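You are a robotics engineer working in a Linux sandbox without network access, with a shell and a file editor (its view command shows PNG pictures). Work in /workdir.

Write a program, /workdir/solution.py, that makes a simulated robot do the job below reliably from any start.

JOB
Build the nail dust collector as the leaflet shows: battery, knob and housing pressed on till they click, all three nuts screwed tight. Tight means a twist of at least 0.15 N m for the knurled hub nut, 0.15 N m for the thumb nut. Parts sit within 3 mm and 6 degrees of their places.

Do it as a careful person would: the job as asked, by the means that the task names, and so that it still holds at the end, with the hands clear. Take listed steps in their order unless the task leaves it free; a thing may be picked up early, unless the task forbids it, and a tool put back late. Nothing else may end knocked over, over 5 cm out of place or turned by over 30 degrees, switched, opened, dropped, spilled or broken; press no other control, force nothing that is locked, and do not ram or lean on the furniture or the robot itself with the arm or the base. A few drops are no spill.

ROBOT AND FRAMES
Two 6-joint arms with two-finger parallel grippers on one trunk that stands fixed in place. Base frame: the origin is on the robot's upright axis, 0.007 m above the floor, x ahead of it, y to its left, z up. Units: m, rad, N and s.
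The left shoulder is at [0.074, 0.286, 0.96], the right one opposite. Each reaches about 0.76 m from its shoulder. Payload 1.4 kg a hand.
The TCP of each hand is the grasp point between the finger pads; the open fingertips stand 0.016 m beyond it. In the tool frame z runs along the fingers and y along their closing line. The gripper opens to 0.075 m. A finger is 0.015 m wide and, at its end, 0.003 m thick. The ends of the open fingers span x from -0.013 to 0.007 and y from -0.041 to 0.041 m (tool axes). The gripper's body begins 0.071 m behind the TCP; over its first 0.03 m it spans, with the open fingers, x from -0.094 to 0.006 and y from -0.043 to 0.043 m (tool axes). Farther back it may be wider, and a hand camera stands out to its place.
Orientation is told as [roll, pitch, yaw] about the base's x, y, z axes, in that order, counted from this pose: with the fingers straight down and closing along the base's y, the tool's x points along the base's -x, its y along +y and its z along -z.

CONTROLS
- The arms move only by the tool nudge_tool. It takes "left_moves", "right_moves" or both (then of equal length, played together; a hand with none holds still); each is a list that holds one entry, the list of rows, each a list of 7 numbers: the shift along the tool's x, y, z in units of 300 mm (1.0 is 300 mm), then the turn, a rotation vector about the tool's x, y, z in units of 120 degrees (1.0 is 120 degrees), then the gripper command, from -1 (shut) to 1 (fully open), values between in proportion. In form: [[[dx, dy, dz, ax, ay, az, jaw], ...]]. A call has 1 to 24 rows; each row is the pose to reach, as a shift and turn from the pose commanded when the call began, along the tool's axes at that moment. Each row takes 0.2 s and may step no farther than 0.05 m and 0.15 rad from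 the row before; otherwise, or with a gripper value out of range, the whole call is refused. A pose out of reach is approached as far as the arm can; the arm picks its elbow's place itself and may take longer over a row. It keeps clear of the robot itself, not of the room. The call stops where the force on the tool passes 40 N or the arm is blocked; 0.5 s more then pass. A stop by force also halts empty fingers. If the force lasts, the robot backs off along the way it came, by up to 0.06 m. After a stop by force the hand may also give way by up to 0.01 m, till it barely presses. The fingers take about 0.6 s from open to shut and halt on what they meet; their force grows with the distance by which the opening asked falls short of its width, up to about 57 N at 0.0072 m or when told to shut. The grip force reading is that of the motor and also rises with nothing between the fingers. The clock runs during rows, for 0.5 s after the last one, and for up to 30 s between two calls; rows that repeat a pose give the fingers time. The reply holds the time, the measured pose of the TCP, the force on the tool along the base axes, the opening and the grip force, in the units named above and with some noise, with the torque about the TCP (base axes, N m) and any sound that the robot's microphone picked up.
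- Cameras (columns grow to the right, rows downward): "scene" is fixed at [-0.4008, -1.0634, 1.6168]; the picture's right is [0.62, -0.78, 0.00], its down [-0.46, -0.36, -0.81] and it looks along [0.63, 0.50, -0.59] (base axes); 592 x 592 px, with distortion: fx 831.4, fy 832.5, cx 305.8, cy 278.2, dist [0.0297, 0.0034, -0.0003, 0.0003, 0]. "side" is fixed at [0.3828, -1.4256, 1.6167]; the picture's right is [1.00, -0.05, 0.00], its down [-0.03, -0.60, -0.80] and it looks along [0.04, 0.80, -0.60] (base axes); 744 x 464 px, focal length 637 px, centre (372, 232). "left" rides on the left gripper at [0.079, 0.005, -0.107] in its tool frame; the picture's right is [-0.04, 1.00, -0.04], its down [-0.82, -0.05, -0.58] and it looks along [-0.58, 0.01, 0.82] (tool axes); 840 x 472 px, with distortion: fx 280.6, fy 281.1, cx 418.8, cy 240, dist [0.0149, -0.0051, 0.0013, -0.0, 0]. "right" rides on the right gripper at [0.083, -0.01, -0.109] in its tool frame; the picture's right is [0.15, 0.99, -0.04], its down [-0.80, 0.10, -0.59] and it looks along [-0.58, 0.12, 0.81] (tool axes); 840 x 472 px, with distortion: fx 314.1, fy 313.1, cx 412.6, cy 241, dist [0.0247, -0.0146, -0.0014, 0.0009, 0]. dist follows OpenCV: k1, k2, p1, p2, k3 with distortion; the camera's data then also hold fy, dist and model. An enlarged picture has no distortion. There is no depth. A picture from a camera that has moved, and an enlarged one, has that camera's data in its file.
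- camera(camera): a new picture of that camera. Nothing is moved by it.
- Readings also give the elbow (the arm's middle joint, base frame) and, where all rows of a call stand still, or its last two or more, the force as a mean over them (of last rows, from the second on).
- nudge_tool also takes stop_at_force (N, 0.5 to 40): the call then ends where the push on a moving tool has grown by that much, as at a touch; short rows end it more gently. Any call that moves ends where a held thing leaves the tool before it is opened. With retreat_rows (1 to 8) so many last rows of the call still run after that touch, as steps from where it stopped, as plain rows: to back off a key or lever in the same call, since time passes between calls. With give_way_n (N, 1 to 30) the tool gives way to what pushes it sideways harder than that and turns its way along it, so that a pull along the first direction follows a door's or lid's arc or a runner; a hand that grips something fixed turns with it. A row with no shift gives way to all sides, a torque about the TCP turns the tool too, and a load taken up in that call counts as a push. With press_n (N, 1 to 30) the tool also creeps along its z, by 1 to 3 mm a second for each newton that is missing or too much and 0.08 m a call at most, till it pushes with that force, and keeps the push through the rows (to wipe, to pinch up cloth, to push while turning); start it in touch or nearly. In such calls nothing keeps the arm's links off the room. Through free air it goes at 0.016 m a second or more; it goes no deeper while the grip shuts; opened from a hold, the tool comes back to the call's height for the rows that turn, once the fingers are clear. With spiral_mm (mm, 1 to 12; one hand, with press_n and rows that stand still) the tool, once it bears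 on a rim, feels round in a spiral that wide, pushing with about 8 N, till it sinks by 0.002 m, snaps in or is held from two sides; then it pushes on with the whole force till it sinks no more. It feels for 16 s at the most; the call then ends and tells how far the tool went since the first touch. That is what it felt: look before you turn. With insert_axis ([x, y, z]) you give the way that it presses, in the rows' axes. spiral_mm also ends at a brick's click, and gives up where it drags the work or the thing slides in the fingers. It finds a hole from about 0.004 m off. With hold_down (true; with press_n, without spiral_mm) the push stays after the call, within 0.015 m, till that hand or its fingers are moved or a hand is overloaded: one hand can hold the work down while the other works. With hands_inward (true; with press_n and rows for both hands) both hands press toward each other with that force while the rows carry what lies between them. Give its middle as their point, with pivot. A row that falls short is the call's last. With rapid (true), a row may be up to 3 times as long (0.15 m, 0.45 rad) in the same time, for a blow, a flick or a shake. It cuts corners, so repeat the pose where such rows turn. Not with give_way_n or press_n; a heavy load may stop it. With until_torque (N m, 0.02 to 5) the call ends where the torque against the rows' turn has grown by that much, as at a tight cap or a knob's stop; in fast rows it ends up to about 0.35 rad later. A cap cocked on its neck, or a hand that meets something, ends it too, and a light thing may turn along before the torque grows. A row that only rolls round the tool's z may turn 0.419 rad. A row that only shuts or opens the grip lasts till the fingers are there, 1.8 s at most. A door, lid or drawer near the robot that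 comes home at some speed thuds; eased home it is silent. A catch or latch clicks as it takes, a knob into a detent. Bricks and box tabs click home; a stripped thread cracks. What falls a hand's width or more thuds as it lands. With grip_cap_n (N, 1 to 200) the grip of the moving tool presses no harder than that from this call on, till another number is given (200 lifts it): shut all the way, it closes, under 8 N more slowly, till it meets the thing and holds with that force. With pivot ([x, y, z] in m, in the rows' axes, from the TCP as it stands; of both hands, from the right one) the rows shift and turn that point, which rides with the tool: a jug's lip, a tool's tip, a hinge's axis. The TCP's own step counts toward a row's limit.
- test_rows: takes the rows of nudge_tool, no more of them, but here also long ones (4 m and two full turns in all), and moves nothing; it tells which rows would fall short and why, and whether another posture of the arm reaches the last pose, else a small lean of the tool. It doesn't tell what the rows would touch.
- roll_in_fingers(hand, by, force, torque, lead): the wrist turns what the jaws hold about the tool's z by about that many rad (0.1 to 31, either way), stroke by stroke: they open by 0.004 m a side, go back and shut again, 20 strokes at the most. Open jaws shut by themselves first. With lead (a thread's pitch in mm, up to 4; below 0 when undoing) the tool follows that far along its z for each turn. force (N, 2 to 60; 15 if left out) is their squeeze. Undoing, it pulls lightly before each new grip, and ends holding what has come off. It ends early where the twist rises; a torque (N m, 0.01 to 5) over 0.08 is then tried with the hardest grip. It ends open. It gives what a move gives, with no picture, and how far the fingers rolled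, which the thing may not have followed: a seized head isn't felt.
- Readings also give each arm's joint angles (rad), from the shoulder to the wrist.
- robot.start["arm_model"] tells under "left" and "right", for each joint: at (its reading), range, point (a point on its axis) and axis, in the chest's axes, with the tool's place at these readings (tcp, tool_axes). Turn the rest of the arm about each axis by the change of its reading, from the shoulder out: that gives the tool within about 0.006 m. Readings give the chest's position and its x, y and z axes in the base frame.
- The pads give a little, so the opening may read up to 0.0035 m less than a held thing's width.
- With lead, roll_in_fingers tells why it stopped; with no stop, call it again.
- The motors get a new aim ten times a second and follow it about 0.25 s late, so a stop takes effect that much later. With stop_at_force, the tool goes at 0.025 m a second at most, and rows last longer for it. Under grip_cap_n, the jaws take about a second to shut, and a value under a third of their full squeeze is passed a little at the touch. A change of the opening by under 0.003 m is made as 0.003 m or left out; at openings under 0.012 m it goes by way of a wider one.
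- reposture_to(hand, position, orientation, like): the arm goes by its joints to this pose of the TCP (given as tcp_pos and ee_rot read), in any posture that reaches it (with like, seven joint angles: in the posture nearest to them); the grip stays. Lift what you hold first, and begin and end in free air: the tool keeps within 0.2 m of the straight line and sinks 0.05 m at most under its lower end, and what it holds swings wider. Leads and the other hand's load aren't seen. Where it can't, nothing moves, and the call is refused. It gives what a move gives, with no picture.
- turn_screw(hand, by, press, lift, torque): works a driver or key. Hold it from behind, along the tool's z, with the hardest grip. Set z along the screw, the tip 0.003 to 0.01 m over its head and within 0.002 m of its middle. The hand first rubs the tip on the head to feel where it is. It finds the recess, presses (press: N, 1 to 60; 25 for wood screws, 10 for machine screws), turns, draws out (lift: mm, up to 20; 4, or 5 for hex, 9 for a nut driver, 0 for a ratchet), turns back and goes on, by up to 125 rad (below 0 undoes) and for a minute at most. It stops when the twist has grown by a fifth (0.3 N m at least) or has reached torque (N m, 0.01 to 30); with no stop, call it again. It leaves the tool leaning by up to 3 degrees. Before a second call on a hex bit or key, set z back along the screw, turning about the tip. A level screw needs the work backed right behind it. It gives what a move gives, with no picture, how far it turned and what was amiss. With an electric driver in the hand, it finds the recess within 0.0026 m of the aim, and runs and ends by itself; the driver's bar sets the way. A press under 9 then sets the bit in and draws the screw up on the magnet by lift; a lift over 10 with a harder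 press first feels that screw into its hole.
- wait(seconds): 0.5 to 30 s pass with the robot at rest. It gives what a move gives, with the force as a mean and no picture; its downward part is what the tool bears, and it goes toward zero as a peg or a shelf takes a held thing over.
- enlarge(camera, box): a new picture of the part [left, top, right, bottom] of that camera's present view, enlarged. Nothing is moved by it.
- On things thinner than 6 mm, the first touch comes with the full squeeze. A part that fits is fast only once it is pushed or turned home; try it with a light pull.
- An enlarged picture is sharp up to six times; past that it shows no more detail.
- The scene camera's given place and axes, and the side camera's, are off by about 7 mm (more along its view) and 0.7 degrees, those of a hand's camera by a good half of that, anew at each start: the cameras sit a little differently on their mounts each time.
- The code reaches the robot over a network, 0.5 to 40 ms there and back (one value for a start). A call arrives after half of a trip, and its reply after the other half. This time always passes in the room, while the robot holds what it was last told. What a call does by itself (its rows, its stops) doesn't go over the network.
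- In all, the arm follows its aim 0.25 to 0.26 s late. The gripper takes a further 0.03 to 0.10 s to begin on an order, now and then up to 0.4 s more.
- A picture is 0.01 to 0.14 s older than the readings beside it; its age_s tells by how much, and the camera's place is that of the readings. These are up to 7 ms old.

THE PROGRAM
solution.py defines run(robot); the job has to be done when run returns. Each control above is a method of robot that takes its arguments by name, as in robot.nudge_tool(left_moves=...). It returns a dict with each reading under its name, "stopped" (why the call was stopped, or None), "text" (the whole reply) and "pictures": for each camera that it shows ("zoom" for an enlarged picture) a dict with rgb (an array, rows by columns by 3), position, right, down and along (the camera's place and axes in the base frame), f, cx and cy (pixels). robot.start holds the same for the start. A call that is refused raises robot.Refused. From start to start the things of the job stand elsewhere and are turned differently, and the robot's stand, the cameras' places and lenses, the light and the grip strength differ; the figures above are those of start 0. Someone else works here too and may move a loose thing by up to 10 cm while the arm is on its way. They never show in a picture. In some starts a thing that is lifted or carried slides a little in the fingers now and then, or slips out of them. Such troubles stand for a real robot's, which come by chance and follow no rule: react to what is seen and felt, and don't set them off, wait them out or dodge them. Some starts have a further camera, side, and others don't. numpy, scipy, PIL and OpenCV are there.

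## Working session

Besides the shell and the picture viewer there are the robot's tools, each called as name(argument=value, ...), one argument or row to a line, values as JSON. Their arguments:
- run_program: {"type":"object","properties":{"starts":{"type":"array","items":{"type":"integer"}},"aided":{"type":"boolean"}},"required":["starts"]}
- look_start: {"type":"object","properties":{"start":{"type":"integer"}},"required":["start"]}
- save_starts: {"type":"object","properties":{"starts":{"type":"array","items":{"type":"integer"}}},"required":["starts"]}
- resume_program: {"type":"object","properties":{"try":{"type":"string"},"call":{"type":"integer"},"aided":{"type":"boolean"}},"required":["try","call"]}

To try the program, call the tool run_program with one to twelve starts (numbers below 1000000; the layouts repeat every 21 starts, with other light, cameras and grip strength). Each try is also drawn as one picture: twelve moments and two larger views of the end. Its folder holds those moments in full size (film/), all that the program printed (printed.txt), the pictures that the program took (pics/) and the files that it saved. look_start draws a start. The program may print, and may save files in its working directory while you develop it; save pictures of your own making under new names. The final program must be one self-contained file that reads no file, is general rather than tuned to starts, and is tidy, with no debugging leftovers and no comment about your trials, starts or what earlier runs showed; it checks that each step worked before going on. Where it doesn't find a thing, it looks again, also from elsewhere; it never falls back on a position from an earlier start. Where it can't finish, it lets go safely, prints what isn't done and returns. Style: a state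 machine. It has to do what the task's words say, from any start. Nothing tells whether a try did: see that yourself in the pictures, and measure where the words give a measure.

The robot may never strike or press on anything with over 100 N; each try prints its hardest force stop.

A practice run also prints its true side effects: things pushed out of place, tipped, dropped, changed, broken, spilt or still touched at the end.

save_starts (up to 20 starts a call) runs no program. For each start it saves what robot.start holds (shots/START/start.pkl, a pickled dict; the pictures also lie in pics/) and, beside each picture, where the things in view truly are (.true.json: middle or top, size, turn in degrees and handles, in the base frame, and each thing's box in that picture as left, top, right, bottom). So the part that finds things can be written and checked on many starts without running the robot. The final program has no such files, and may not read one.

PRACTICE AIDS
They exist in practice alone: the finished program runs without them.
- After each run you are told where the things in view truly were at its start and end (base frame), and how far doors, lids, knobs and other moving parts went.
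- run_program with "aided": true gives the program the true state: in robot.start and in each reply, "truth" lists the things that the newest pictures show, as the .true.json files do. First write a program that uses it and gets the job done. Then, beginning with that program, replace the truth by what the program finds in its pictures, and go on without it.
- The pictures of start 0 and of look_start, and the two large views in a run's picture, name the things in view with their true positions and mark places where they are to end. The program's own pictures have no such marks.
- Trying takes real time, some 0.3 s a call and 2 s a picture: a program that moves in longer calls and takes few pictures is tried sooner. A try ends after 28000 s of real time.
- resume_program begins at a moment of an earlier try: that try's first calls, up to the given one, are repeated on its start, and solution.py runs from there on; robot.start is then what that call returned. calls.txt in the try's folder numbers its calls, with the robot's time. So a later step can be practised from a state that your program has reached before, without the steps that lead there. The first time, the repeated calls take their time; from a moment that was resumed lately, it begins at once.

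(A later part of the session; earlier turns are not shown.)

```bash
cd /workdir && cat src/57_scout.py src/60_plan.py
```

```text
# ---------------------------------------------------------------- finding things

class Scout:
    """Searches whole pictures for the things whose places are not known, and maps the table."""
    CELL = 2 * MM
    GROUND = np.stack(np.meshgrid(np.arange(0.1, 0.9, CELL), np.arange(-0.9, 0.6, CELL), 0.0, indexing="ij"), -1)[:, :, 0]

    def __init__(self, world):
        self.world, self.mistaken = world, []

    def overhead(self, camera, view, height, unmasked=()):
        """A view laid onto a plane over the table: the cells' places and colours, and which show nothing known."""
        bare = np.ones(view.rgb.shape[:2], np.uint8)
        for shape, scale, T in self.world.occluders(camera, [*self.world.boards, *unmasked]):
            for *_, corners in shape.solids:
                corners = apply(T, corners * MM * scale)
                if corners[:, 2].min() > 0.02:
                    cv2.fillConvexPoly(bare, cv2.convexHull(np.rint(view.project(corners)).astype(np.int32)), 0)
        places = self.GROUND + UP * (self.world.table.T[2, 3] + height)
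        uv = view.project(apply(inv(camera.T), places)).astype(np.float32)
        return places, view.colours(uv, 0.7), cv2.remap(cv2.erode(bare, np.ones((5, 5))), uv, None, cv2.INTER_NEAREST) > 0

    def clues(self, camera, view, kind):
        """Places where the view shows a blot of a kind's colour and size, the likeliest first."""
        world, height = self.world, kind.shape.middle[2] + Board.THICKNESS / 2
        perches = [thing for thing in world.things if world.boards and thing.scaled and kind.colour not in thing.shape.materials]
        places, colours, bare = self.overhead(camera, view, height, perches)
        suits = likeness(colours, kind.colour)[0] * bare
        if not kind.small:
            light = np.log(colours.mean(-1) + 12)
            suits *= ramp(cv2.morphologyEx(light, cv2.MORPH_GRADIENT, np.ones((3, 3))), 0.05, 0.2)
        size = kind.shape.extent / self.CELL
        stride = max(1, int(size / 5))
        blots = cv2.blur(cv2.blur(suits, (int(0.7 * size) | 1,) * 2), (int(0.7 * size) | 1,) * 2)[::stride, ::stride]
        peaks = np.argwhere((blots == ndimage.maximum_filter(blots, 7)) & (blots > 0.03))
        ring = np.array([rot_z(a)[:2, 0] for a in np.arange(12) * math.pi / 6]) * 1.6 * size / stride
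        around = ndimage.map_coordinates(blots, (peaks[:, None] + ring).transpose(2, 0, 1), order=1, mode="nearest")
        strength = blots[tuple(peaks.T)] - np.sort(around, 1)[:, -3 if kind.small else -5]
        found = []
        for k in np.argsort(-strength):
            place = places[tuple(peaks[k] * stride)]
            if (strength[k] > (0.1 if kind.small else 0.02) and all(norm(place - p) > kind.shape.extent / 2 for p in found)
                    and min(norm((place - arm.base)[:2]) for arm in world.arms) < 0.8 + kind.shape.extent):
                found.append(place)
        eye, lift = camera.T[:3, 3], UP * kind.shape.middle[2]
        others = [thing for thing in world.things + world.boards if thing not in perches]
        return [world.cast(eye - lift, place[None] - lift, others)[0] + lift for place in found[:kind.count + 4]]

    def guesses(self, camera, view, thing, place, radius, best=1):
        """The poses near a place, in the camera's frame, that suit a view best."""
        back = inv(camera.T)
        depths = (1.0,) if sum(other.known for other in self.world.things) > 1 else (1.0, 0.93, 1.07)
        poses = [pose(apply(back, place) * depth, back[:3, :3] @ R) @ pose(-thing.shape.middle * thing.scale)
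                 for depth in depths for R in thing.kind.attitudes()]
        return search(view, thing.shape, thing.scale, poses, radius, self.others(camera, thing), best)

    def others(self, camera, thing):
        return self.world.occluders(camera, self.world.boards + [thing])

    def examine(self, camera, thing, place, radius=0.012, least_share=0.6):
        """Takes a close picture of a place, and enters the thing if it is there."""
        world, shape, others = self.world, thing.shape, self.others(camera, thing)
        view = world.snap(camera, place[None], 1.3 * shape.extent + radius)

        def fitted(T, reach):
            return Fit(view, shape, thing.scale, T, T, np.diag(spread(20, 6) ** 2), others, reach)

        def merit(fit):
            upright = abs((camera.T @ fit.T)[2, 2]) > math.cos(12 * DEG)
            return fit.score * min(1.0, fit.share / 0.8) + 0.05 * upright

        guesses = self.guesses(camera, view, thing, place, radius, 7 if thing.kind.small else 3) if view else []
        fits = [fitted(T, reach) for _, T, reach in guesses]
        if thing.kind.turns == 2 and not thing.kind.small:
            fits += [fitted(turned(fit.T, 4)[1], 8.0) for fit in fits]
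        self.fit = fit = max(fits, key=merit, default=None)
        least_share *= 1.0 if shape is thing.kind.shape else 0.3
        if fit is None or fit.score < (0.52 if thing.scaled else 0.8) or fit.share < least_share:
            return False
        if not thing.known and not self.vacant(apply(camera.T @ fit.T, shape.middle * thing.scale), thing):
            return False
        thing.shape = thing.kind.shape
        thing.put(camera, camera.T @ fit.T, spread(50, 10))
        world.accept(camera, thing, fit)
        world.rest(thing)
        thing.known = True
        return True

    def leads(self, views, thing):
        """Cameras and places that are worth a close picture, the most promising first."""
        clues = [(rank, camera, place) for camera, view in views.items()
                 for rank, place in enumerate(self.clues(camera, view, thing.kind))]
        doubtful = []
        for _, camera, place in sorted(clues, key=lambda clue: clue[0] + 2 * norm(clue[2] - clue[1].T[:3, 3])):
            if self.vacant(place, thing):
                for score, T, _ in self.guesses(camera, views[camera], thing, place, 0.6 * thing.shape.extent):
                    lead = camera, apply(camera.T @ T, thing.shape.middle * thing.scale)
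                    self.score = score
                    if score > (0.62 if thing.kind.small else 0.45):
                        yield lead
                    elif score > 0.25:
                        doubtful.append((score, lead))
        for self.score, lead in sorted(doubtful, key=lambda item: -item[0])[:thing.kind.count + 2]:
            if self.vacant(lead[1], thing):
                yield lead

    def vacant(self, place, thing):
        taken = [other.middle for other in self.world.all(thing.kind) if other.known]
        taken += [middle for kind, middle in self.mistaken if kind is thing.kind]
        return all(norm((middle - place)[:2]) > 0.02 for middle in taken)

    def scan(self, cameras):
        world = self.world
        views = {camera: world.picture(camera) for camera in cameras}
        for kind in sorted(KIT, key=lambda kind: not all(thing.known for thing in world.all(kind))):
            missing = [thing for thing in world.all(kind) if not thing.known]
            for camera, place in self.leads(views, missing[0]) if missing else ():
                if self.examine(camera, missing[-1], place) and missing.pop() and not missing:
                    break
            if not kind.small and kind is not LEAFLET and not missing and not world.boards:
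                for camera, view in views.items():
                    world.sight(camera, view, world.all(kind)[0])
        return views

    def votes(self, views):
        """For each cell, how many views show board there, how many the table top and how many something else."""
        middles = np.array([thing.middle for thing in self.world.things if thing.known and thing.scaled])
        among = np.zeros(self.GROUND.shape[:2], np.uint8)
        cv2.fillConvexPoly(among, cv2.convexHull(((middles - self.GROUND[0, 0]) / self.CELL)[:, 1::-1].astype(np.int32)), 1)
        votes = np.zeros((3, *among.shape), np.float32)
        for camera, view in views.items():
            _, colours, bare = self.overhead(camera, view, Board.THICKNESS)
            r, g, b = np.moveaxis(np.log(colours + 12), -1, 0)
            shade = np.stack([r - b, g - (r + b) / 2, 0.3 * g], -1)
            samples = shade[bare & (among > 0)]
            if len(samples) > 5000:
                samples = samples[np.argsort(samples[:, 0])]
                cool, warm = np.median(samples[:len(samples) // 3], 0), np.median(samples[-len(samples) // 5:], 0)
                board, top = (np.linalg.norm(shade - c, axis=-1) < norm(warm - cool) / 2 for c in (cool, warm))
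                votes += np.array([board, top, ~board & ~top]) * bare * (1.0 if camera.parent else 0.5)
        return votes

    def map_table(self, views):
        """Enters the two boards."""
        world, (board, top, other) = self.world, self.votes(views)
        cells = self.GROUND[..., :2]
        evidence = board - top - 0.3 * other

        def square(p, points):
            local = np.abs((points - p[:2]) @ rot_z(p[2] * 7)[:2, :2])
            return ramp(p[3] / 2 - np.maximum(local[..., 0], local[..., 1]), -self.CELL, self.CELL)

        for _ in range(2):
            start = cells.reshape(-1, 2)[cv2.blur(evidence, (int(0.27 / self.CELL),) * 2).argmax()]
            near = np.linalg.norm(cells - start, axis=-1) < 0.26
            points, values, p = cells[near], evidence[near], np.array([*start, 0.0, 0.29])
            for _ in range(2):
                p = optimize.minimize(lambda p: -values @ square(p, points) + ((p[3] - 0.29) / MM) ** 2 / 5, p, method="Nelder-Mead",
                                      options=dict(initial_simplex=p + 0.015 * np.eye(5, 4), xatol=2e-4, fatol=3)).x
            world.boards.append(Board(world.belief, p[3]))
            landmark = min((thing for thing in world.things if thing.known and not thing.kind.small),
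                           key=lambda thing: norm(thing.middle[:2] - p[:2]))
            world.boards[-1].lay(world.table, landmark, pose((*p[:2], 0), rot_z(p[2] * 7)))
            evidence = evidence - 9 * square(p, cells)


# ---------------------------------------------------------------- choosing grips, places and paths

PICK_GAP, RELEASE_GAP = 16 * MM, 9 * MM
TILTS = np.array([0, 7, -7, 14, -14, 21, -21, 28, -28, 35, -35, 41, -41, 46, 50]) * DEG
TIPS = np.array([(x, 0, z) for z, *ends, _, _ in FINGER[:2] for x in ends]) * MM - PINCH
RELAY_COST = 3.0

# The hand takes a thing that has the source pose and brings it to the goal, which lies in the seat if one is named.
Move = collections.namedtuple("Move", "cost arm thing hand width source goal seat", defaults=[None] * 7)
NO_MOVE = Move(math.inf)


def hold(point, yaw, tilt):
    """The hand's pose for a grip. However it is tilted, the fingertips reach equally far down."""
    R = hand_axes(yaw, tilt)
    return pose(point - UP * (np.min(TIPS @ R[2]) + TIPS[0, 2]) - R @ PINCH, R)


def upright_holds(thing):
    """Poses of the hand in a thing's frame, each with the width between the fingers."""
    return [(hold(point * thing.scale, yaw, tilt), width * thing.scale)
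            for point, width, yaw in thing.kind.grips for tilt in TILTS]


def toppled_holds(thing):
    corners, hinge = thing.corners(), thing.T[:3, :3] @ thing.upper_side[:, 1]
    point = np.array([*thing.middle[:2], max(thing.middle[2], corners[:, 2].min() + 8 * MM)])
    widths = [np.ptp(corners @ axis) for axis in (hinge, unit(np.cross(hinge, UP)))]
    return [(inv(thing.T) @ hold(point, heading(hinge) + (k + 1) * math.pi / 2, tilt), widths[k % 2])
            for k in range(4) for tilt in TILTS]


def strain(arm, T, rise=0.04):
    """How awkward tool poses are for an arm; infinite where it cannot get there and rise from there."""
    T = T.copy()
    T[..., :2, 3] += unit(T[..., :2, 3] - arm.base[:2]) * 4 * MM
    low, high = (inverse(arm.base, raised(T, dz)) - arm.faults[:6] for dz in (0.0, rise))
    spare = np.minimum(leeway(low), leeway(high))
    tilt = np.arccos(np.clip(-T[..., 2, :3] @ rot_y(7 * DEG)[:, 2], -1, 1))
    cost = ((tilt / (25 * DEG)) ** 2 + (T[..., 2, 1] / 0.25) ** 2 + 0.15 * low[..., 5] ** 2
            + ramp(-high[..., 2], -1.0, -0.4) ** 2 + 2 * ramp(-spare, -0.2, 0.0) ** 2)
    return np.where(spare > 0.02, cost, math.inf)


def distance_from(arm, points):
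    return np.linalg.norm(points[..., :2] - arm.base[:2], axis=-1)


def joint_line(arm, a, b):
    poses = [forward(arm.base, q)[0] for q in np.linspace(a, b, 7)]
    steps = [gap(A, B) for A, B in zip(poses, poses[1:])]
    count = int(6 * max(max(norm(d[:3]) / 0.042, norm(d[3:]) / 0.135) for d in steps)) + 1
    return list(np.linspace(a, b, count + 1)[1:])


def lifted(arm, q, height):
    """A posture like q with the tool at least so high."""
    T = forward(arm.base, q)[0]
    if height <= T[2, 3]:
        return q
    straight = inverse(arm.base, raised(T, height - T[2, 3]))
    if leeway(straight) > 0.02:
        return straight
    for _ in range(3):
        p = forward(arm.base, q)[0][:3, 3]
        q = q - np.eye(6)[1] * (height - p[2]) / distance_from(arm, p)
    return q


class Planner:
    CELL, ORIGIN, CELLS = 5 * MM, np.array([0.1, -0.9]), (300, 160)

    def __init__(self, world):
        self.world = world
        self.reserved = []

    def clearance(self, body, bodies, limit):
        shape, scale, T = body
        limit = min(limit, apply(T, shape.corners * scale)[:, 2].min() - self.world.table.T[2, 3])
        for other in bodies:
            limit = separation(body, other, limit)
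        return limit

    def crowding(self, T, opening, held, bodies):
        """How tight it is for a hand at T that opens so wide round the held body. The fingertips may brush a board."""
        opening, boards = round(min(opening, FULL_OPENING) / MM), [board.shape for board in self.world.boards]
        hand = hand_shape(opening), 1.0, raised(T, 5 * MM)
        tips = self.clearance(hand, [body for body in bodies + [held] if body[0] not in boards], 4 * MM) / MM
        if tips < 2:
            return math.inf
        tips = self.clearance(hand, [body for body in bodies if body[0] in boards], tips * MM) / MM
        rest = self.clearance((hand_shape(opening, tips=False), 1.0, T), bodies, 14 * MM) / MM
        return math.inf if rest < 3 else ((4 - tips) / 1.5) ** 2 + ((14 - rest) / 6) ** 2

    def cheapest(self, arm, thing, goals, onward, best, seat=None, ghosts=()):
        """The best move of a thing to one of the goals, which have these onward costs, if it beats the best so far."""
        swivels = np.array([0, -15, 15, -30, 30] if thing.toppled and not arm.load else [0]) * DEG
        if arm.load:
            holds, sources = [(inv(thing.local), arm.width)], thing.T[None]
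        elif thing.toppled:
            holds = toppled_holds(thing)
            sources = np.array([pose(thing.middle, rot_z(a)) @ shifted(thing.T, -thing.middle) for a in swivels])
        else:
            holds, sources = upright_holds(thing), turned(thing.T, thing.kind.turns)
        weight, rise = (self.care(seat), seat.mouth + 0.02) if seat else (0.5, 0.04)
        foot, bodies = thing.corners(goals[0])[:, 2].min(), self.world.bodies([thing]) + list(ghosts)
        take, put = np.zeros((len(holds), len(sources))), np.full((len(holds), len(goals)), math.inf)
        for h, (G, width) in enumerate(holds):
            if not arm.load:
                take[h] = strain(arm, sources @ G) + 0.1 * np.linalg.norm(sources @ G - arm.T, axis=(1, 2)) + 25 * swivels ** 2
            lowest = apply(goals[0] @ G, hand_shape(round(width / MM)).corners)[:, 2].min()
            if take[h].min() + np.min(onward) < best.cost and lowest > foot - 3 * MM:
                put[h] = weight * strain(arm, goals @ G, rise) + onward
        checked = {(0, 0, PICK_GAP)} if arm.load else set()
        for gain in np.linspace(0, 1.5, 500):
            h = np.argmin(take.min(1) + put.min(1))
            (G, width), s, g = holds[h], take[h].argmin(), put[h].argmin()
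            if take[h, s] + put[h, g] + gain >= best.cost:
                break
            for costs, k, X, spare in ((take, s, sources[s], PICK_GAP), (put, g, goals[g], RELEASE_GAP)):
                if (h, k, spare) not in checked and take[h, s] < math.inf:
                    checked.add((h, k, spare))
                    costs[h, k] += self.crowding(X @ G, width + spare, thing.body(X), bodies)
            if take[h, s] + put[h, g] < best.cost:
                best = Move(take[h, s] + put[h, g], arm, thing, sources[s] @ G, width, sources[s], goals[g], seat)
        return best

    @staticmethod
    def care(seat):
        """How much an awkward hand counts at a seat. Under a push it bends the wrist."""
        return 4.0 if seat.fixing in (CLICK, RAM) else 2.0

    def spots(self, thing, attitudes, obstacles):
        """Poses on a grid over the table, for each attitude, and a cost for the lack of flat room round each."""
        world, free, flat = self.world, np.zeros(self.CELLS, np.uint8), np.ones(self.CELLS, np.uint8)

        def hull(points, origin=self.ORIGIN):
            return cv2.convexHull(np.rint((points[:, :2] - origin) / self.CELL).astype(np.int32))

        boards = [apply(board.T, board.shape.corners) for board in world.boards]
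        cv2.fillConvexPoly(free, hull(np.vstack(boards)), 1)
        cv2.polylines(flat, [hull(board) for board in boards], True, 0)
        for shape, scale, T in obstacles:
            corners = apply(T, shape.corners * scale)
            taller = np.clip(corners[:, 2].max() - world.table.T[2, 3] - thing.shape.high[2], 0, 0.09)
            cv2.fillConvexPoly(free, hull(corners), 0)
            cv2.polylines(free, [hull(corners)], True, 0, round((0.02 + taller) / self.CELL))
        room = np.dstack([cv2.distanceTransform(mask, cv2.DIST_L2, 3) for mask in (free, flat)]) * self.CELL
        cells = 3 * np.argwhere(free[::3, ::3])[:, ::-1]
        places = np.column_stack([self.ORIGIN + cells * self.CELL, np.zeros(len(cells))])
        places[:, 2] = world.ground(places, world.things)
        half = int(thing.shape.extent / self.CELL) + 1
        poses, rooms = [], []
        for R in attitudes:
            T = pose(-R @ thing.shape.middle * thing.scale, R)
            corners, footprint = thing.corners(T), np.zeros((2 * half + 1,) * 2, np.uint8)
            cv2.fillConvexPoly(footprint, hull(corners, -half * self.CELL), 1)
            rooms.append(cv2.erode(room, footprint)[cells[:, 1], cells[:, 0]])
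            poses.append(np.tile(raised(T, 3 * MM - corners[:, 2].min()), (len(cells), 1, 1)))
            poses[-1][:, :3, 3] += places
        poses, rooms = np.array(poses), np.array(rooms) / MM
        lack = np.where(rooms > 6, (np.maximum(0, 25 - rooms) / (10, 12)) ** 2, (math.inf, math.inf if thing.kind.small else 4))
        return poses, lack.sum(-1) + 2 * np.linalg.norm(places - thing.middle, axis=-1)

    def finishing_holds(self, thing, seat):
        """The best few ways to hold a thing in its seat: cost, arm and hold."""
        goals, bodies, found = turned(seat.pose(), seat.turns), self.world.bodies([thing]), {}
        holds = upright_holds(thing)
        costs = np.array([[strain(arm, goals @ G, seat.mouth + 0.02) for G, _ in holds] for arm in self.world.arms])
        for a, h, g in np.argwhere(np.isfinite(costs))[np.argsort(costs[np.isfinite(costs)])][:200]:
            if (a, h) not in found and len(found) < 8:
                G, width = holds[h]
                tight = self.crowding(goals[g] @ G, width + RELEASE_GAP, thing.body(goals[g]), bodies)
                if tight < math.inf:
                    found[a, h] = (self.care(seat) * costs[a, h, g] + tight, self.world.arms[a], G)
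        return list(found.values())

    def relay(self, thing, seat, best=NO_MOVE):
        """The best move to a free spot from where the thing gets to its seat well, unless the given one is better."""
        world = self.world
        finishes = self.finishing_holds(thing, seat) if seat else []
        finishes = finishes or [(0.0, self.fitter(), G) for G, _ in upright_holds(thing)[1::len(TILTS)]]
        least = RELAY_COST + min(cost for cost, _, _ in finishes)
        askew = (25 if thing.kind.turns == ROUND else 10) * DEG
        for tilt, extra in [(0.0, 0.0), (askew, 1.0), (math.pi / 2, 4 * RELAY_COST)][:3 if thing.toppled else 1]:
            if least + extra >= best.cost:
                break
            side = thing.upper_side.T if thing.toppled else np.eye(3)
            yaws = [rot_z(2 * math.pi * k / ROUND) for k in range(ROUND)]
            goals, costs = self.spots(thing, [R @ rot_y(-tilt) @ side for R in yaws],
                                      world.bodies([thing, *world.boards]) + self.reserved)
            standing = goals @ pose(R=side.T @ rot_y(tilt) @ side)
            onward = np.min([cost + strain(arm, standing @ G) for cost, arm, G in finishes], 0)
            onward = np.tile(onward.reshape(thing.kind.turns, -1, goals.shape[1]).min(0), (thing.kind.turns, 1))
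            goals, costs = goals.reshape(-1, 4, 4), (costs + onward + RELAY_COST + extra).ravel()
            for arm in self.free_arms(thing):
                reach = distance_from(arm, goals[:, :3, 3])
                averted = 1 + np.sum(goals[:, :2, 2] * (goals[:, :2, 3] - arm.base[:2]), 1) / reach
                total = costs + (tilt > askew) * (((reach - 0.4) / 0.08) ** 2 + 3 * averted)
                handy = np.argsort(total + (np.maximum(0, reach - 0.45) / 0.1) ** 2)[:3000]
                best = self.cheapest(arm, thing, goals[handy], total[handy], best)
        return best

    def free_arms(self, thing):
        return [arm for arm in self.world.arms if arm.load is thing] or sorted(
            self.world.arms, key=lambda arm: distance_from(arm, thing.middle))

    def fitter(self):
        """The arm that is nearer to the chassis."""
        return min(self.world.arms, key=lambda arm: distance_from(arm, self.world.chassis.middle))

    def remote(self, thing):
        return thing.known and min(distance_from(arm, thing.middle) for arm in self.world.arms) > 0.62

    def direct(self, thing, goals, seat=None):
        best = NO_MOVE
        for arm in self.free_arms(thing):
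            best = self.cheapest(arm, thing, goals, 0.0, best, seat)
        return best

    def bring(self, thing, seat):
        """The next move of a thing on the way to its seat."""
        return self.relay(thing, seat, NO_MOVE if thing.toppled else self.direct(thing, turned(seat.pose(), seat.turns), seat))

    def berth(self):
        """A place for the chassis where an arm can work on it better, or None if it is well where it is."""
        world, chassis = self.world, self.world.chassis

        def remoteness(T):
            reach = distance_from(self.fitter(), (T @ (FAN_X * MM, 0, 0, 1))[..., :3])
            return (np.maximum(0, np.abs(reach - 0.41) - 0.03) / 0.035) ** 2

        attitudes = [rot_z(heading(chassis.T[:3, 0]) + turn * DEG) for turn in (0, -10, 10)]
        poses, costs = self.spots(chassis, attitudes, [])
        poses, costs = poses.reshape(-1, 4, 4), (0.4 * costs + remoteness(poses) + RELAY_COST + [[0], [0.2], [0.2]]).ravel()
        for thing in world.loose():
            local = np.abs(np.einsum("nij,ni->nj", poses[:, :2, :2], thing.middle[:2] - poses[:, :2, 3]))
            outside = np.linalg.norm(np.maximum(0, local - chassis.shape.high[:2] * chassis.scale), axis=1)
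            costs += (outside < thing.shape.extent + 0.02) * (0.3 if thing.toppled else 1.0 if thing.kind.small else 2.0)
        return poses[costs.argmin()] if costs.min() < remoteness(chassis.T) else None

    def in_the_way(self, but):
        """The loose things that lie where room is reserved, or could not be taken once that room is filled."""
        def hemmed_in(thing):
            goals = raised(turned(thing.T, 1 if thing.toppled else thing.kind.turns), 0.01)
            return not any(self.cheapest(arm, thing, goals, 0.0, Move(8.0), None, self.reserved).arm for arm in self.world.arms)

        gaps = [(min(separation(thing.body(), ghost, 0.15) for ghost in self.reserved), thing)
                for thing in self.world.loose() if thing.kind is not but]
        return [thing for room, thing in gaps if room < 0.02 or (room < 0.15 and but is HOUSING and hemmed_in(thing))]

    def hindering(self, thing, seat):
        """The neighbours without any one of which a thing could be taken. Reserves the room for the hand."""
        for other in self.world.loose():
            if other is not thing and norm(other.middle - thing.middle) < 0.2:
                other.known = False
                move, other.known = self.bring(thing, seat), True
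                if move.arm:
                    self.reserved.append((hand_shape(round(FULL_OPENING / MM)), 1.0, move.hand))
                    yield other

    def stroke(self, seat):
        """The longest turn that an arm can give a nut in one grip: the arm, and the hand's poses in the nut's frame."""
        nut, best, turner = seat.thing, [], None
        (point, width, _), bodies = nut.kind.grips[0], self.world.bodies([nut])
        for arm, tilt in itertools.product(self.free_arms(nut), TILTS[TILTS >= 0]):
            run, longest = [], best
            for yaw in heading(seat.pose()[:3, :3].T @ (nut.middle - arm.base)) + np.arange(2.0, -2.0, -0.135):
                G = hold(point * nut.scale, yaw, tilt)
                T = seat.pose() @ G
                fits = strain(arm, T) < math.inf and self.crowding(T, width + 0.012, nut.body(seat.pose()), bodies) < 2
                run = run + [G] if fits else []
                longest = max(longest, run, key=len)
            if len(longest) > 1.1 * len(best):
                best, turner = longest, arm
        if len(best) < 4:
            raise Setback(f"no arm can turn the {nut.name}")
        return turner, np.array(best)

    def path(self, arm, T, opening):
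        """Postures that lead to a tool pose over whatever is in the way, no higher than needed."""
        ends, bodies = [arm.true_q, inverse(arm.base, T)], self.world.bodies([arm.load])

        def room(H):
            limit = self.clearance((hand_shape(round(opening / MM)), 1.0, H), bodies, 0.02)
            return self.clearance(arm.load.body(H @ arm.load.local), bodies, limit) if arm.load else limit

        needed = [min(0.008, room(arm.T) - 4 * MM), 0.016, min(0.008, room(T) - 4 * MM)]
        heights = min(arm.T[2, 3], T[2, 3]) + np.arange(0, 0.32, 0.015)
        for share, height in itertools.product((1.0, 0.3), heights):
            stops = [ends[0], *(lifted(arm, q, height) for q in ends), ends[1]]
            legs = [[] if a is b else joint_line(arm, a, b) for a, b in zip(stops, stops[1:])]
            if all(room(H) >= min(least, least * share) for first, leg, least in zip(stops, legs, needed)
                   for H in dense([forward(arm.base, q)[0] for q in [first] + leg], 0.02)):
                return sum(legs, [])
        raise Setback(f"the {arm.side} arm has no clear path")
```

```bash
cd /workdir && cat src/00_geometry.py src/10_arm.py src/30_vision.py src/40_belief.py
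```

```text
"""Builds the nail dust collector with two soft arms and their hand cameras."""
import collections
import enum
import functools
import itertools
import math

import cv2
import numpy as np
from scipy import ndimage, optimize

MM = 1e-3
DEG = math.pi / 180
UP = np.array([0.0, 0.0, 1.0])


# ---------------------------------------------------------------- geometry

def rot_x(a):
    c, s = math.cos(a), math.sin(a)
    return np.array([[1, 0, 0], [0, c, -s], [0, s, c]])


def rot_y(a):
    c, s = math.cos(a), math.sin(a)
    return np.array([[c, 0, s], [0, 1, 0], [-s, 0, c]])


def rot_z(a):
    c, s = math.cos(a), math.sin(a)
    return np.array([[c, -s, 0], [s, c, 0], [0, 0, 1]])


def rot_exp(w):
    return cv2.Rodrigues(np.array(w, float))[0]


def rot_log(R):
    w = 0.5 * np.array([R[2, 1] - R[1, 2], R[0, 2] - R[2, 0], R[1, 0] - R[0, 1]])
    s, c = math.sqrt(w @ w), (R[0, 0] + R[1, 1] + R[2, 2] - 1) / 2
    if s < 1e-4:
        return w if c > 0 else cv2.Rodrigues(np.array(R, float))[0].ravel()
    return w * (math.atan2(s, c) / s)


def pose(p=(0, 0, 0), R=None):
    T = np.eye(4)
    T[:3, 3] = p
    if R is not None:
        T[:3, :3] = R
    return T


def inv(T):
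    return pose(-T[:3, :3].T @ T[:3, 3], T[:3, :3].T)


def apply(T, points):
    return np.asarray(points, float) @ T[:3, :3].T + T[:3, 3]


def shifted(T, d):
    return T + (pose(d) - np.eye(4))


def raised(T, dz):
    return shifted(T, UP * dz)


def nudged(T, d):
    """T shifted by d[:3] and turned about its own origin by d[3:], both in the outer frame's axes."""
    R = rot_exp(d[3:6]) @ T[:3, :3]
    return pose(T[:3, 3] + d[:3], 1.5 * R - 0.5 * R @ R.T @ R)


def gap(A, B):
    """The d for which nudged(B, d) is A."""
    return np.concatenate([A[:3, 3] - B[:3, 3], rot_log(A[:3, :3] @ B[:3, :3].T)])


def norm(v):
    return math.sqrt(np.dot(v, v))


def unit(v):
    v = np.asarray(v, float)
    return v / np.maximum(np.linalg.norm(v, axis=-1, keepdims=True), 1e-12)


def wrap(a, period=2 * math.pi):
    return (a + period / 2) % period - period / 2


def heading(v):
    return math.atan2(v[1], v[0])


def lean(T):
    return math.acos(min(1.0, max(-1.0, T[2, 2])))


def hand_axes(yaw, tilt):
    """Tool axes: fingers down, then tilted ahead (away from the camera's side) and turned about the vertical."""
    return rot_z(yaw) @ rot_y(math.pi - tilt)


def twice(R):
    return np.kron(np.eye(2), R)


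def lever(r):
    """Carries a nudge over to a point at r from its origin."""
    L = np.eye(6)
    L[:3, 3:] = np.cross(r, np.eye(3))
    return L


def spread(shift, turn):
    """Six standard deviations, from one or three in mm and one or three in degrees."""
    return np.concatenate([np.ones(3) * shift * MM, np.ones(3) * turn * DEG])


# ---------------------------------------------------------------- arm kinematics

SHOULDER_OUT, UPPER_ARM, FOREARM, ELBOW_CRANK, WRIST_LINK = 0.02, 0.264, 0.25224, 0.24017, 0.074
WRIST_TO_TCP = np.array([0.044, 0.0, 0.1663])
JOINT_LOW = np.array([-2.58, -1.53, 0.40, -1.53, -1.53, -2.05])
JOINT_HIGH = np.array([2.58, 2.05, 3.05, 1.53, 1.53, 2.05])


def forward(base, q):
    """Tool pose, and a point and the axis of every joint."""
    R1 = rot_z(q[0])
    R2 = R1 @ rot_y(q[1])
    R3 = R1 @ rot_y(q[1] + q[2] - ELBOW_CRANK)
    R4 = R1 @ rot_y(q[1] + q[2] + q[3])
    R6 = R4 @ rot_x(q[4]) @ rot_z(q[5])
    p2 = base + R1[:, 0] * SHOULDER_OUT
    p3 = p2 + R2[:, 2] * UPPER_ARM
    p4 = p3 + R3[:, 2] * FOREARM
    p5 = p4 + R4[:, 2] * WRIST_LINK
    axes = np.array([UP, R1[:, 1], R1[:, 1], R1[:, 1], R4[:, 0], R6[:, 2]])
    return pose(p5 + R6 @ WRIST_TO_TCP, R6), np.array([base, p2, p3, p4, p5, p5]), axes


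def inverse(base, T):
    """Joint angles for one tool pose or many. Out of reach the elbow comes out straight, which is past its limit."""
    R = T[..., :3, :3]
    x, y, height = np.moveaxis(T[..., :3, 3] - R @ WRIST_TO_TCP - base, -1, 0)
    swing = np.arctan2(y, x)
    c, s = np.cos(swing)[..., None], np.sin(swing)[..., None]
    ahead, aside = c * R[..., 0, :] + s * R[..., 1, :], c * R[..., 1, :] - s * R[..., 0, :]
    pitch = np.arctan2(ahead[..., 2], R[..., 2, 2]) % (2 * math.pi)
    r, z = np.hypot(x, y) - SHOULDER_OUT - WRIST_LINK * np.sin(pitch), height - WRIST_LINK * np.cos(pitch)
    bend = np.arccos(np.clip((r * r + z * z - UPPER_ARM ** 2 - FOREARM ** 2) / (2 * UPPER_ARM * FOREARM), -1, 1))
    shoulder = np.arctan2(r, z) - np.arctan2(FOREARM * np.sin(bend), UPPER_ARM + FOREARM * np.cos(bend))
    elbow = bend + ELBOW_CRANK
    return np.stack([swing, shoulder, elbow, pitch - shoulder - elbow,
                     -np.arcsin(np.clip(aside[..., 2], -1, 1)), np.arctan2(aside[..., 0], aside[..., 1])], -1)


def leeway(q):
    return np.minimum(q - JOINT_LOW, JOINT_HIGH - q).min(-1)


# ---------------------------------------------------------------- pictures and edge fitting

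def ramp(x, low, high):
    return np.clip((x - low) / (high - low), 0, 1)


def likeness(rgb, material):
    """How well colours suit a material (0 to 1), and a value that falls where the material ends."""
    r, g, b = np.moveaxis(np.log(rgb + 12), -1, 0)
    light = (r + g + b) / 3
    tint = np.maximum(np.abs(r - g), np.abs(b - g) * 0.8)
    if material == BLUE:
        value = b - (r + g) / 2
        return ramp(value, 0.3, 0.55) * ramp(b - g, 0.15, 0.3), value
    if material == PINK:
        return ramp(r - g, 0.1, 0.22) * ramp(b - g + 0.25 * (r - g), -0.05, 0.05), r - g + 0.5 * (b - g)
    if material == GREEN:
        return ramp(g - r, 0.14, 0.3) * ramp(g - b, -0.14, -0.03), g - r + 0.3 * (g - b)
    if material == BRASS:
        return ramp(r - b, 0.3, 0.6), r - b
    if material == BLACK:
        return ramp(-light, -4.75, -4.25) * ramp(-tint, -0.4, -0.25), -light
    if material == SLATE:
        return ramp(-tint, -0.35, -0.2) * ramp(b - r, -0.35, -0.15), b - r - light
    if material == GREY:
        return ramp(-tint, -0.3, -0.17) * ramp(light, 3.9, 4.4) * ramp(b - r, -0.35, -0.2), None
    if material == WHITE:
        return ramp(-tint, -0.3, -0.17) * ramp(light, 4.0, 4.6), light
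    if material == PAPER:
        return ramp(-tint, -0.22, -0.12) * ramp(light, 4.5, 4.9), None
    return np.ones_like(light), (-light if material == HOLE else None)


def contrast(inside, outside):
    step = inside - outside
    grey = step.mean(-1, keepdims=True)
    return np.sqrt(grey[..., 0] ** 2 + np.sum((step - grey) ** 2, -1))


def edge_response(inside, outside, material, step):
    """How much two colours look like the inside and the outside of an edge of that material (0 to 1)."""
    strength = (step / (3.0 + 0.02 * (inside + outside).mean(-1))) ** 2
    suits, value = likeness(inside, material)
    response = strength / (strength + 2) * (0.25 + 0.75 * suits)
    if value is not None:
        response *= 0.15 + 0.85 * ramp(value - likeness(outside, material)[1], -0.02, 0.04)
    return response


class View:
    """An undistorted picture."""

    def __init__(self, picture):
        self.rgb = picture["rgb"].astype(np.float32)
        self.f = picture["f"]
        self.centre = np.array([picture["cx"], picture["cy"]]) - 0.5
        self.size = np.array(self.rgb.shape[1::-1])
        self.blurred = {}

    def project(self, points):
        return points[..., :2] / np.maximum(points[..., 2:], 1e-3) * self.f + self.centre

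    def ray(self, uv):
        return np.append((np.asarray(uv) - self.centre) / self.f, 1.0)

    def contains(self, uv, border=3):
        return np.all((uv > border) & (uv < self.size - 1 - border), -1)

    def colours(self, uv, blur):
        blur = round(blur, 1)
        if blur not in self.blurred:
            self.blurred[blur] = cv2.GaussianBlur(self.rgb, (0, 0), blur)
        return cv2.remap(self.blurred[blur], uv.astype(np.float32), None, cv2.INTER_LINEAR,
                         borderMode=cv2.BORDER_REPLICATE)


class Outline:
    """The edge points of a shape that a view shows. T and the others' poses are in the camera's frame."""

    def __init__(self, view, shape, scale, T, others=(), most=400, clip=True):
        eye = inv(T)[:3, 3] / scale
        points, across, material, shown = shape.outline(eye)
        self.share = 1 / max(shown.sum(), 1)
        seen = apply(T, points * scale)
        shown &= seen[:, 2] > 0.03
        if clip:
            shown &= view.contains(view.project(seen))
        index = np.flatnonzero(shown)[:3 * most]
        self.share *= shown.sum() / max(len(index), 1)
        points, across, material = points[index], across[index], material[index]
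        reach = np.linalg.norm(points - eye, axis=1)
        hidden, behind = np.zeros(len(index), bool), None
        for side in (-0.3 * MM, 0.5 * MM):
            probe = points + across * side
            hits, materials = [shape.hits(eye, probe)], [shape.materials]
            solid = np.flatnonzero(shape.owner[index] >= 0)
            hits[0][shape.owner[index][solid], solid] = np.inf
            probe = apply(T, probe * scale)
            for other, other_scale, other_T in others:
                middle = apply(other_T, other.middle * other_scale)
                if len(index) and np.linalg.norm(np.cross(unit(probe), middle), axis=1).min() < other.extent * other_scale:
                    back = inv(other_T)
                    hits.append(other.hits(back[:3, 3] / other_scale, apply(back, probe) / other_scale))
                    materials.append(other.materials)
            hits = np.vstack(hits)
            nearest = (hits.min(0) - 1) * reach
            hidden |= nearest < np.where(shape.owner[index] < 0, -3 * MM, -1.2 * MM)
            behind = np.where(np.isfinite(nearest), np.concatenate(materials)[hits.argmin(0)], -1)
        material = np.where(behind == material, CREASE, material)
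        self.share *= np.sum(~hidden)
        keep = np.flatnonzero(~hidden & (shape.creases | (material != CREASE)))[:most]
        self.index, self.points, self.material = index[keep], points[keep] * scale, material[keep]
        self.weight = np.where(self.material == CREASE, 0.4, np.where(self.material == STEEL, 0.6, 1.0))
        self.uv = view.project(apply(T, self.points))
        along = view.project(apply(T, self.points + shape.tangent[self.index] * 1e-4)) - self.uv
        out = view.project(apply(T, self.points + across[keep] * 1e-4)) - self.uv
        normal = unit(along[:, ::-1] * (1, -1))
        self.normal = normal * np.sign(np.sum(normal * out, 1) + 1e-12)[:, None]


def edge_candidates(view, outline, step, count, depth):
    """Along each point's normal, the four best edges: their distances in pixels and their responses."""
    n = outline.normal
    uv = outline.uv[:, None] + n[:, None] * (np.arange(-count - depth, count + depth + 1) * step)[None, :, None]
    sideways = (n[:, ::-1] * (1, -1))[:, None] * step * 1.7
    colours = sum(view.colours(uv + sideways * k, 0.8 * step) for k in (-1, 0, 1)) / 3
    slope = contrast(colours[:, :-2], colours[:, 2:])[:, depth - 2:depth + 2 * count + 1]
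    before, here, after = slope[:, :-2], slope[:, 1:-1], slope[:, 2:]
    response = np.zeros_like(here)
    for material in np.unique(outline.material):
        rows = outline.material == material
        response[rows] = edge_response(colours[rows, :-2 * depth], colours[rows, 2 * depth:], material, 1.5 * here[rows])
    response *= (here >= before) & (here > after)
    place = np.arange(-count, count + 1) + np.clip((after - before) / (4 * here - 2 * (before + after) + 1e-6), -1, 1)
    best = np.argsort(-response, 1)[:, :4]
    return np.take_along_axis(place, best, 1) * step, np.take_along_axis(response, best, 1)


def edge_jacobian(view, outline, T):
    """How the points move along their normals as T is nudged."""
    arm = outline.points @ T[:3, :3].T
    p = arm + T[:3, 3]
    n = outline.normal
    g = np.column_stack([n, -np.sum(n * p[:, :2], 1) / p[:, 2]]) * (view.f / p[:, 2:])
    return np.hstack([g, np.cross(arm, g)]), np.sum((view.project(p) - outline.uv) * n, 1)


class Fit:
    """A shape's pose in the camera's frame, drawn to the picture's edges from a start within reach pixels."""

    def __init__(self, view, shape, scale, start, expected, covariance, others=(), reach=12.0):
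        self.T, self.score, self.share, self.count = start, 0.0, 0.0, 0
        firmness = np.linalg.inv(covariance)
        reaches = [reach / 2.5 ** k for k in range(4) if reach / 2.5 ** k > 5.5] + [5.0, 4.0]
        for reach in reaches:
            outline = Outline(view, shape, scale, self.T, others, 500 if reach < 4.5 else 250)
            if len(outline.uv) < 20:
                return
            step = max(1.0, round(reach / 10))
            depth = min(4, max(2, round(1.2 * MM * view.f / norm(self.T[:3, 3]) / step)))
            places, responses = edge_candidates(view, outline, step, int(reach / step) + 1, depth)
            for sigma in np.geomspace(reach / 2.5, reach / 5, 5):
                J, moved = edge_jacobian(view, outline, self.T)
                misses = places - moved[:, None]
                odds = responses ** 2 * np.exp(-0.5 * (misses / sigma) ** 2)
                total = odds.sum(1)
                miss = np.sum(odds * misses, 1) / (total + 1e-9)
                weight = outline.weight * total / (total + 0.1) / sigma ** 2 * min(1.0, 80 / len(miss))
                self.information, pull = J.T @ (J * weight[:, None]), J.T @ (weight * miss)
                change = np.linalg.solve(self.information + firmness, pull + firmness @ gap(expected, self.T))
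                self.T, self.pull = nudged(self.T, change), pull - self.information @ change
        slack = max(1.2, 0.25 * MM * view.f / norm(self.T[:3, 3]))
        self.matched = np.max(responses * np.exp(-0.5 * (misses / slack) ** 2), 1)
        self.score = float(np.average(self.matched, weights=outline.weight))
        self.outline, self.share, self.count = outline, outline.share, len(miss)


def search(view, shape, scale, poses, radius, others=(), best=3, cells=70):
    """Slides the outline of each pose over the picture by up to radius (m). Gives the best (score, pose, reach)."""
    outlines = [(T, Outline(view, shape, scale, T, others, 110, clip=False)) for T in poses]
    outlines = [(T, o) for T, o in outlines if len(o.uv) > 15]
    if not outlines:
        return []
    middle = apply(poses[0], shape.middle * scale)
    per_metre = view.f / max(middle[2], 0.05)
    step = max(1.0, min(2 * shape.extent / 24, max(2 * shape.extent / cells, 0.8 * MM)) * per_metre)
    span = int(radius * per_metre / step) + 1
    every = np.vstack([o.uv for _, o in outlines]).clip(-0.5 * view.size, 1.5 * view.size)
    origin = every.min(0) - (span + 1) * step
    width, height = ((every.max(0) - origin) / step).astype(int) + span + 3
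    grid = origin + np.stack(np.meshgrid(np.arange(width), np.arange(height)), -1) * step
    inside = view.contains(grid, 0)
    maps = {}

    def response_map(material, direction):
        if (material, direction) not in maps:
            n = rot_z(direction * math.pi / 8)[:2, 0] * step
            a, b, c, d = (view.colours(grid + k, 0.6 * step) for k in (-1.2 * n, 1.2 * n, n[::-1] * (1, -1), n[::-1] * (-1, 1)))
            across, along = contrast(a, b), contrast(c, d)
            response = edge_response(a, b, material, across) * across ** 2 / (across ** 2 + 5 * along ** 2 + 20)
            maps[material, direction] = np.where(inside, response, np.float32(0.2))
        return maps[material, direction]

    found = []
    for T, outline in outlines:
        cell = np.rint((outline.uv.clip(-0.5 * view.size, 1.5 * view.size) - origin) / step).astype(int) - span
        directions = np.rint(np.arctan2(outline.normal[:, 1], outline.normal[:, 0]) * 8 / math.pi).astype(int) % 16
        total = np.zeros((2 * span + 1, 2 * span + 1), np.float32)
        for (u, v), direction, material, weight in zip(cell.tolist(), directions.tolist(), outline.material.tolist(),
                                                       (outline.weight / outline.weight.sum()).tolist()):
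            total += weight * response_map(material, direction)[v:v + 2 * span + 1, u:u + 2 * span + 1]
        peaks = np.argwhere(total == cv2.dilate(total, np.ones((5, 5), np.uint8)))
        centre = apply(T, shape.middle * scale)
        for v, u in peaks[np.argsort(-total[peaks[:, 0], peaks[:, 1]])[:best]]:
            to = view.ray(view.project(centre) + (np.array([u, v]) - span) * step) * centre[2]
            found.append((float(total[v, u]), shifted(T, to - centre), 3.0 * step + 3))
    distinct = []
    for item in sorted(found, key=lambda item: -item[0]):
        gaps = (gap(item[1], other[1]) for other in distinct)
        if len(distinct) < best and all(norm(d[:3]) * per_metre > 3 * step or norm(d[3:]) > 15 * DEG for d in gaps):
            distinct.append(item)
    return distinct


# ---------------------------------------------------------------- what is believed about all poses

class Belief:
    """One error-state Kalman filter for the arms' faults, the cameras' mounts, the kit's size and all poses."""
    SIZE = 200

    def __init__(self):
        self.P = np.zeros((self.SIZE, self.SIZE))
        self.members, self.used, self.scale = [], 0, 1.0
        self.states = self.enlist(self, [0.05])

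    def enlist(self, member, sigmas):
        states = self.used + np.arange(len(sigmas))
        self.P[states, states] = np.square(sigmas)
        self.members.append(member)
        self.used += len(sigmas)
        return states

    def correct(self, change):
        self.scale *= math.exp(change[0])

    def update(self, H, information, residual, pull=0.0):
        """residual() is what was measured less what is believed."""
        PH = self.P @ H.T
        gain = PH @ np.linalg.inv(np.eye(len(H)) + information @ H @ PH)
        done = np.zeros(self.SIZE)
        for _ in range(2):
            change = gain @ (information @ (residual() + H @ done) + pull) - done
            done += change
            for member in self.members:
                member.correct(change[member.states])
        self.P -= gain @ information @ PH.T
        self.P = (self.P + self.P.T) / 2


class Posed:
    """Something with a pose T, and a jacobian that tells how the filter's state nudges it."""
    scaled = False

    def seen_from(self, other):
        return inv(other.T) @ self.T

    def jacobian_from(self, other):
        T = other.T
        return twice(T[:3, :3].T) @ (self.jacobian() - lever(self.T[:3, 3] - T[:3, 3]) @ other.jacobian())


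class Frame(Posed):
    """An uncertain pose that rides on a parent, or stands in the base frame."""

    def __init__(self, belief, parent, local, sigmas):
        self.belief, self.parent, self.local = belief, parent, local
        self.states = belief.enlist(self, sigmas)

    @property
    def T(self):
        return self.parent.T @ self.local if self.parent else self.local

    def correct(self, change):
        self.local = nudged(self.local, change)

    def jacobian(self):
        J, R = np.zeros((6, Belief.SIZE)), np.eye(3)
        if self.parent:
            R = self.parent.T[:3, :3]
            J = lever(R @ self.local[:3, 3]) @ self.parent.jacobian()
        J[:, self.states] = twice(R)
        return J

    def attach(self, parent):
        H, P = self.jacobian_from(parent), self.belief.P
        self.local, self.parent = self.seen_from(parent), parent
        P[self.states] = H @ P
        P[:, self.states] = P @ H.T

    def loosen(self, sigmas, about=None):
        """It may have moved by so much, along its parent's axes and about a point in its parent's frame."""
        L = np.eye(6) if about is None else lever(self.local[:3, 3] - about)
        self.belief.P[np.ix_(self.states, self.states)] += L @ np.diag(sigmas ** 2) @ L.T

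    def put(self, parent, T, sigmas):
        self.parent, self.local = parent, inv(parent.T) @ T
        self.belief.P[self.states] = self.belief.P[:, self.states] = 0.0
        self.loosen(sigmas)

    def pin(self, local, sigmas):
        """Takes it as measured that the frame has this pose on its parent."""
        self.belief.update(self.jacobian_from(self.parent), np.diag(sigmas ** -2.0), lambda: gap(local, self.local))


def camera_pose(picture):
    U, _, V = np.linalg.svd(np.array([picture["right"], picture["down"], picture["along"]]).T)
    return pose(picture["position"], U @ V)


class Camera(Frame):
    def __init__(self, belief, name, picture, arm=None):
        self.name, self.whole = name, View(picture)
        self.given = inv(arm.reading) @ camera_pose(picture) if arm else camera_pose(picture)
        super().__init__(belief, arm, self.given, spread(5, 0.4) if arm else spread(9, 0.7))
```

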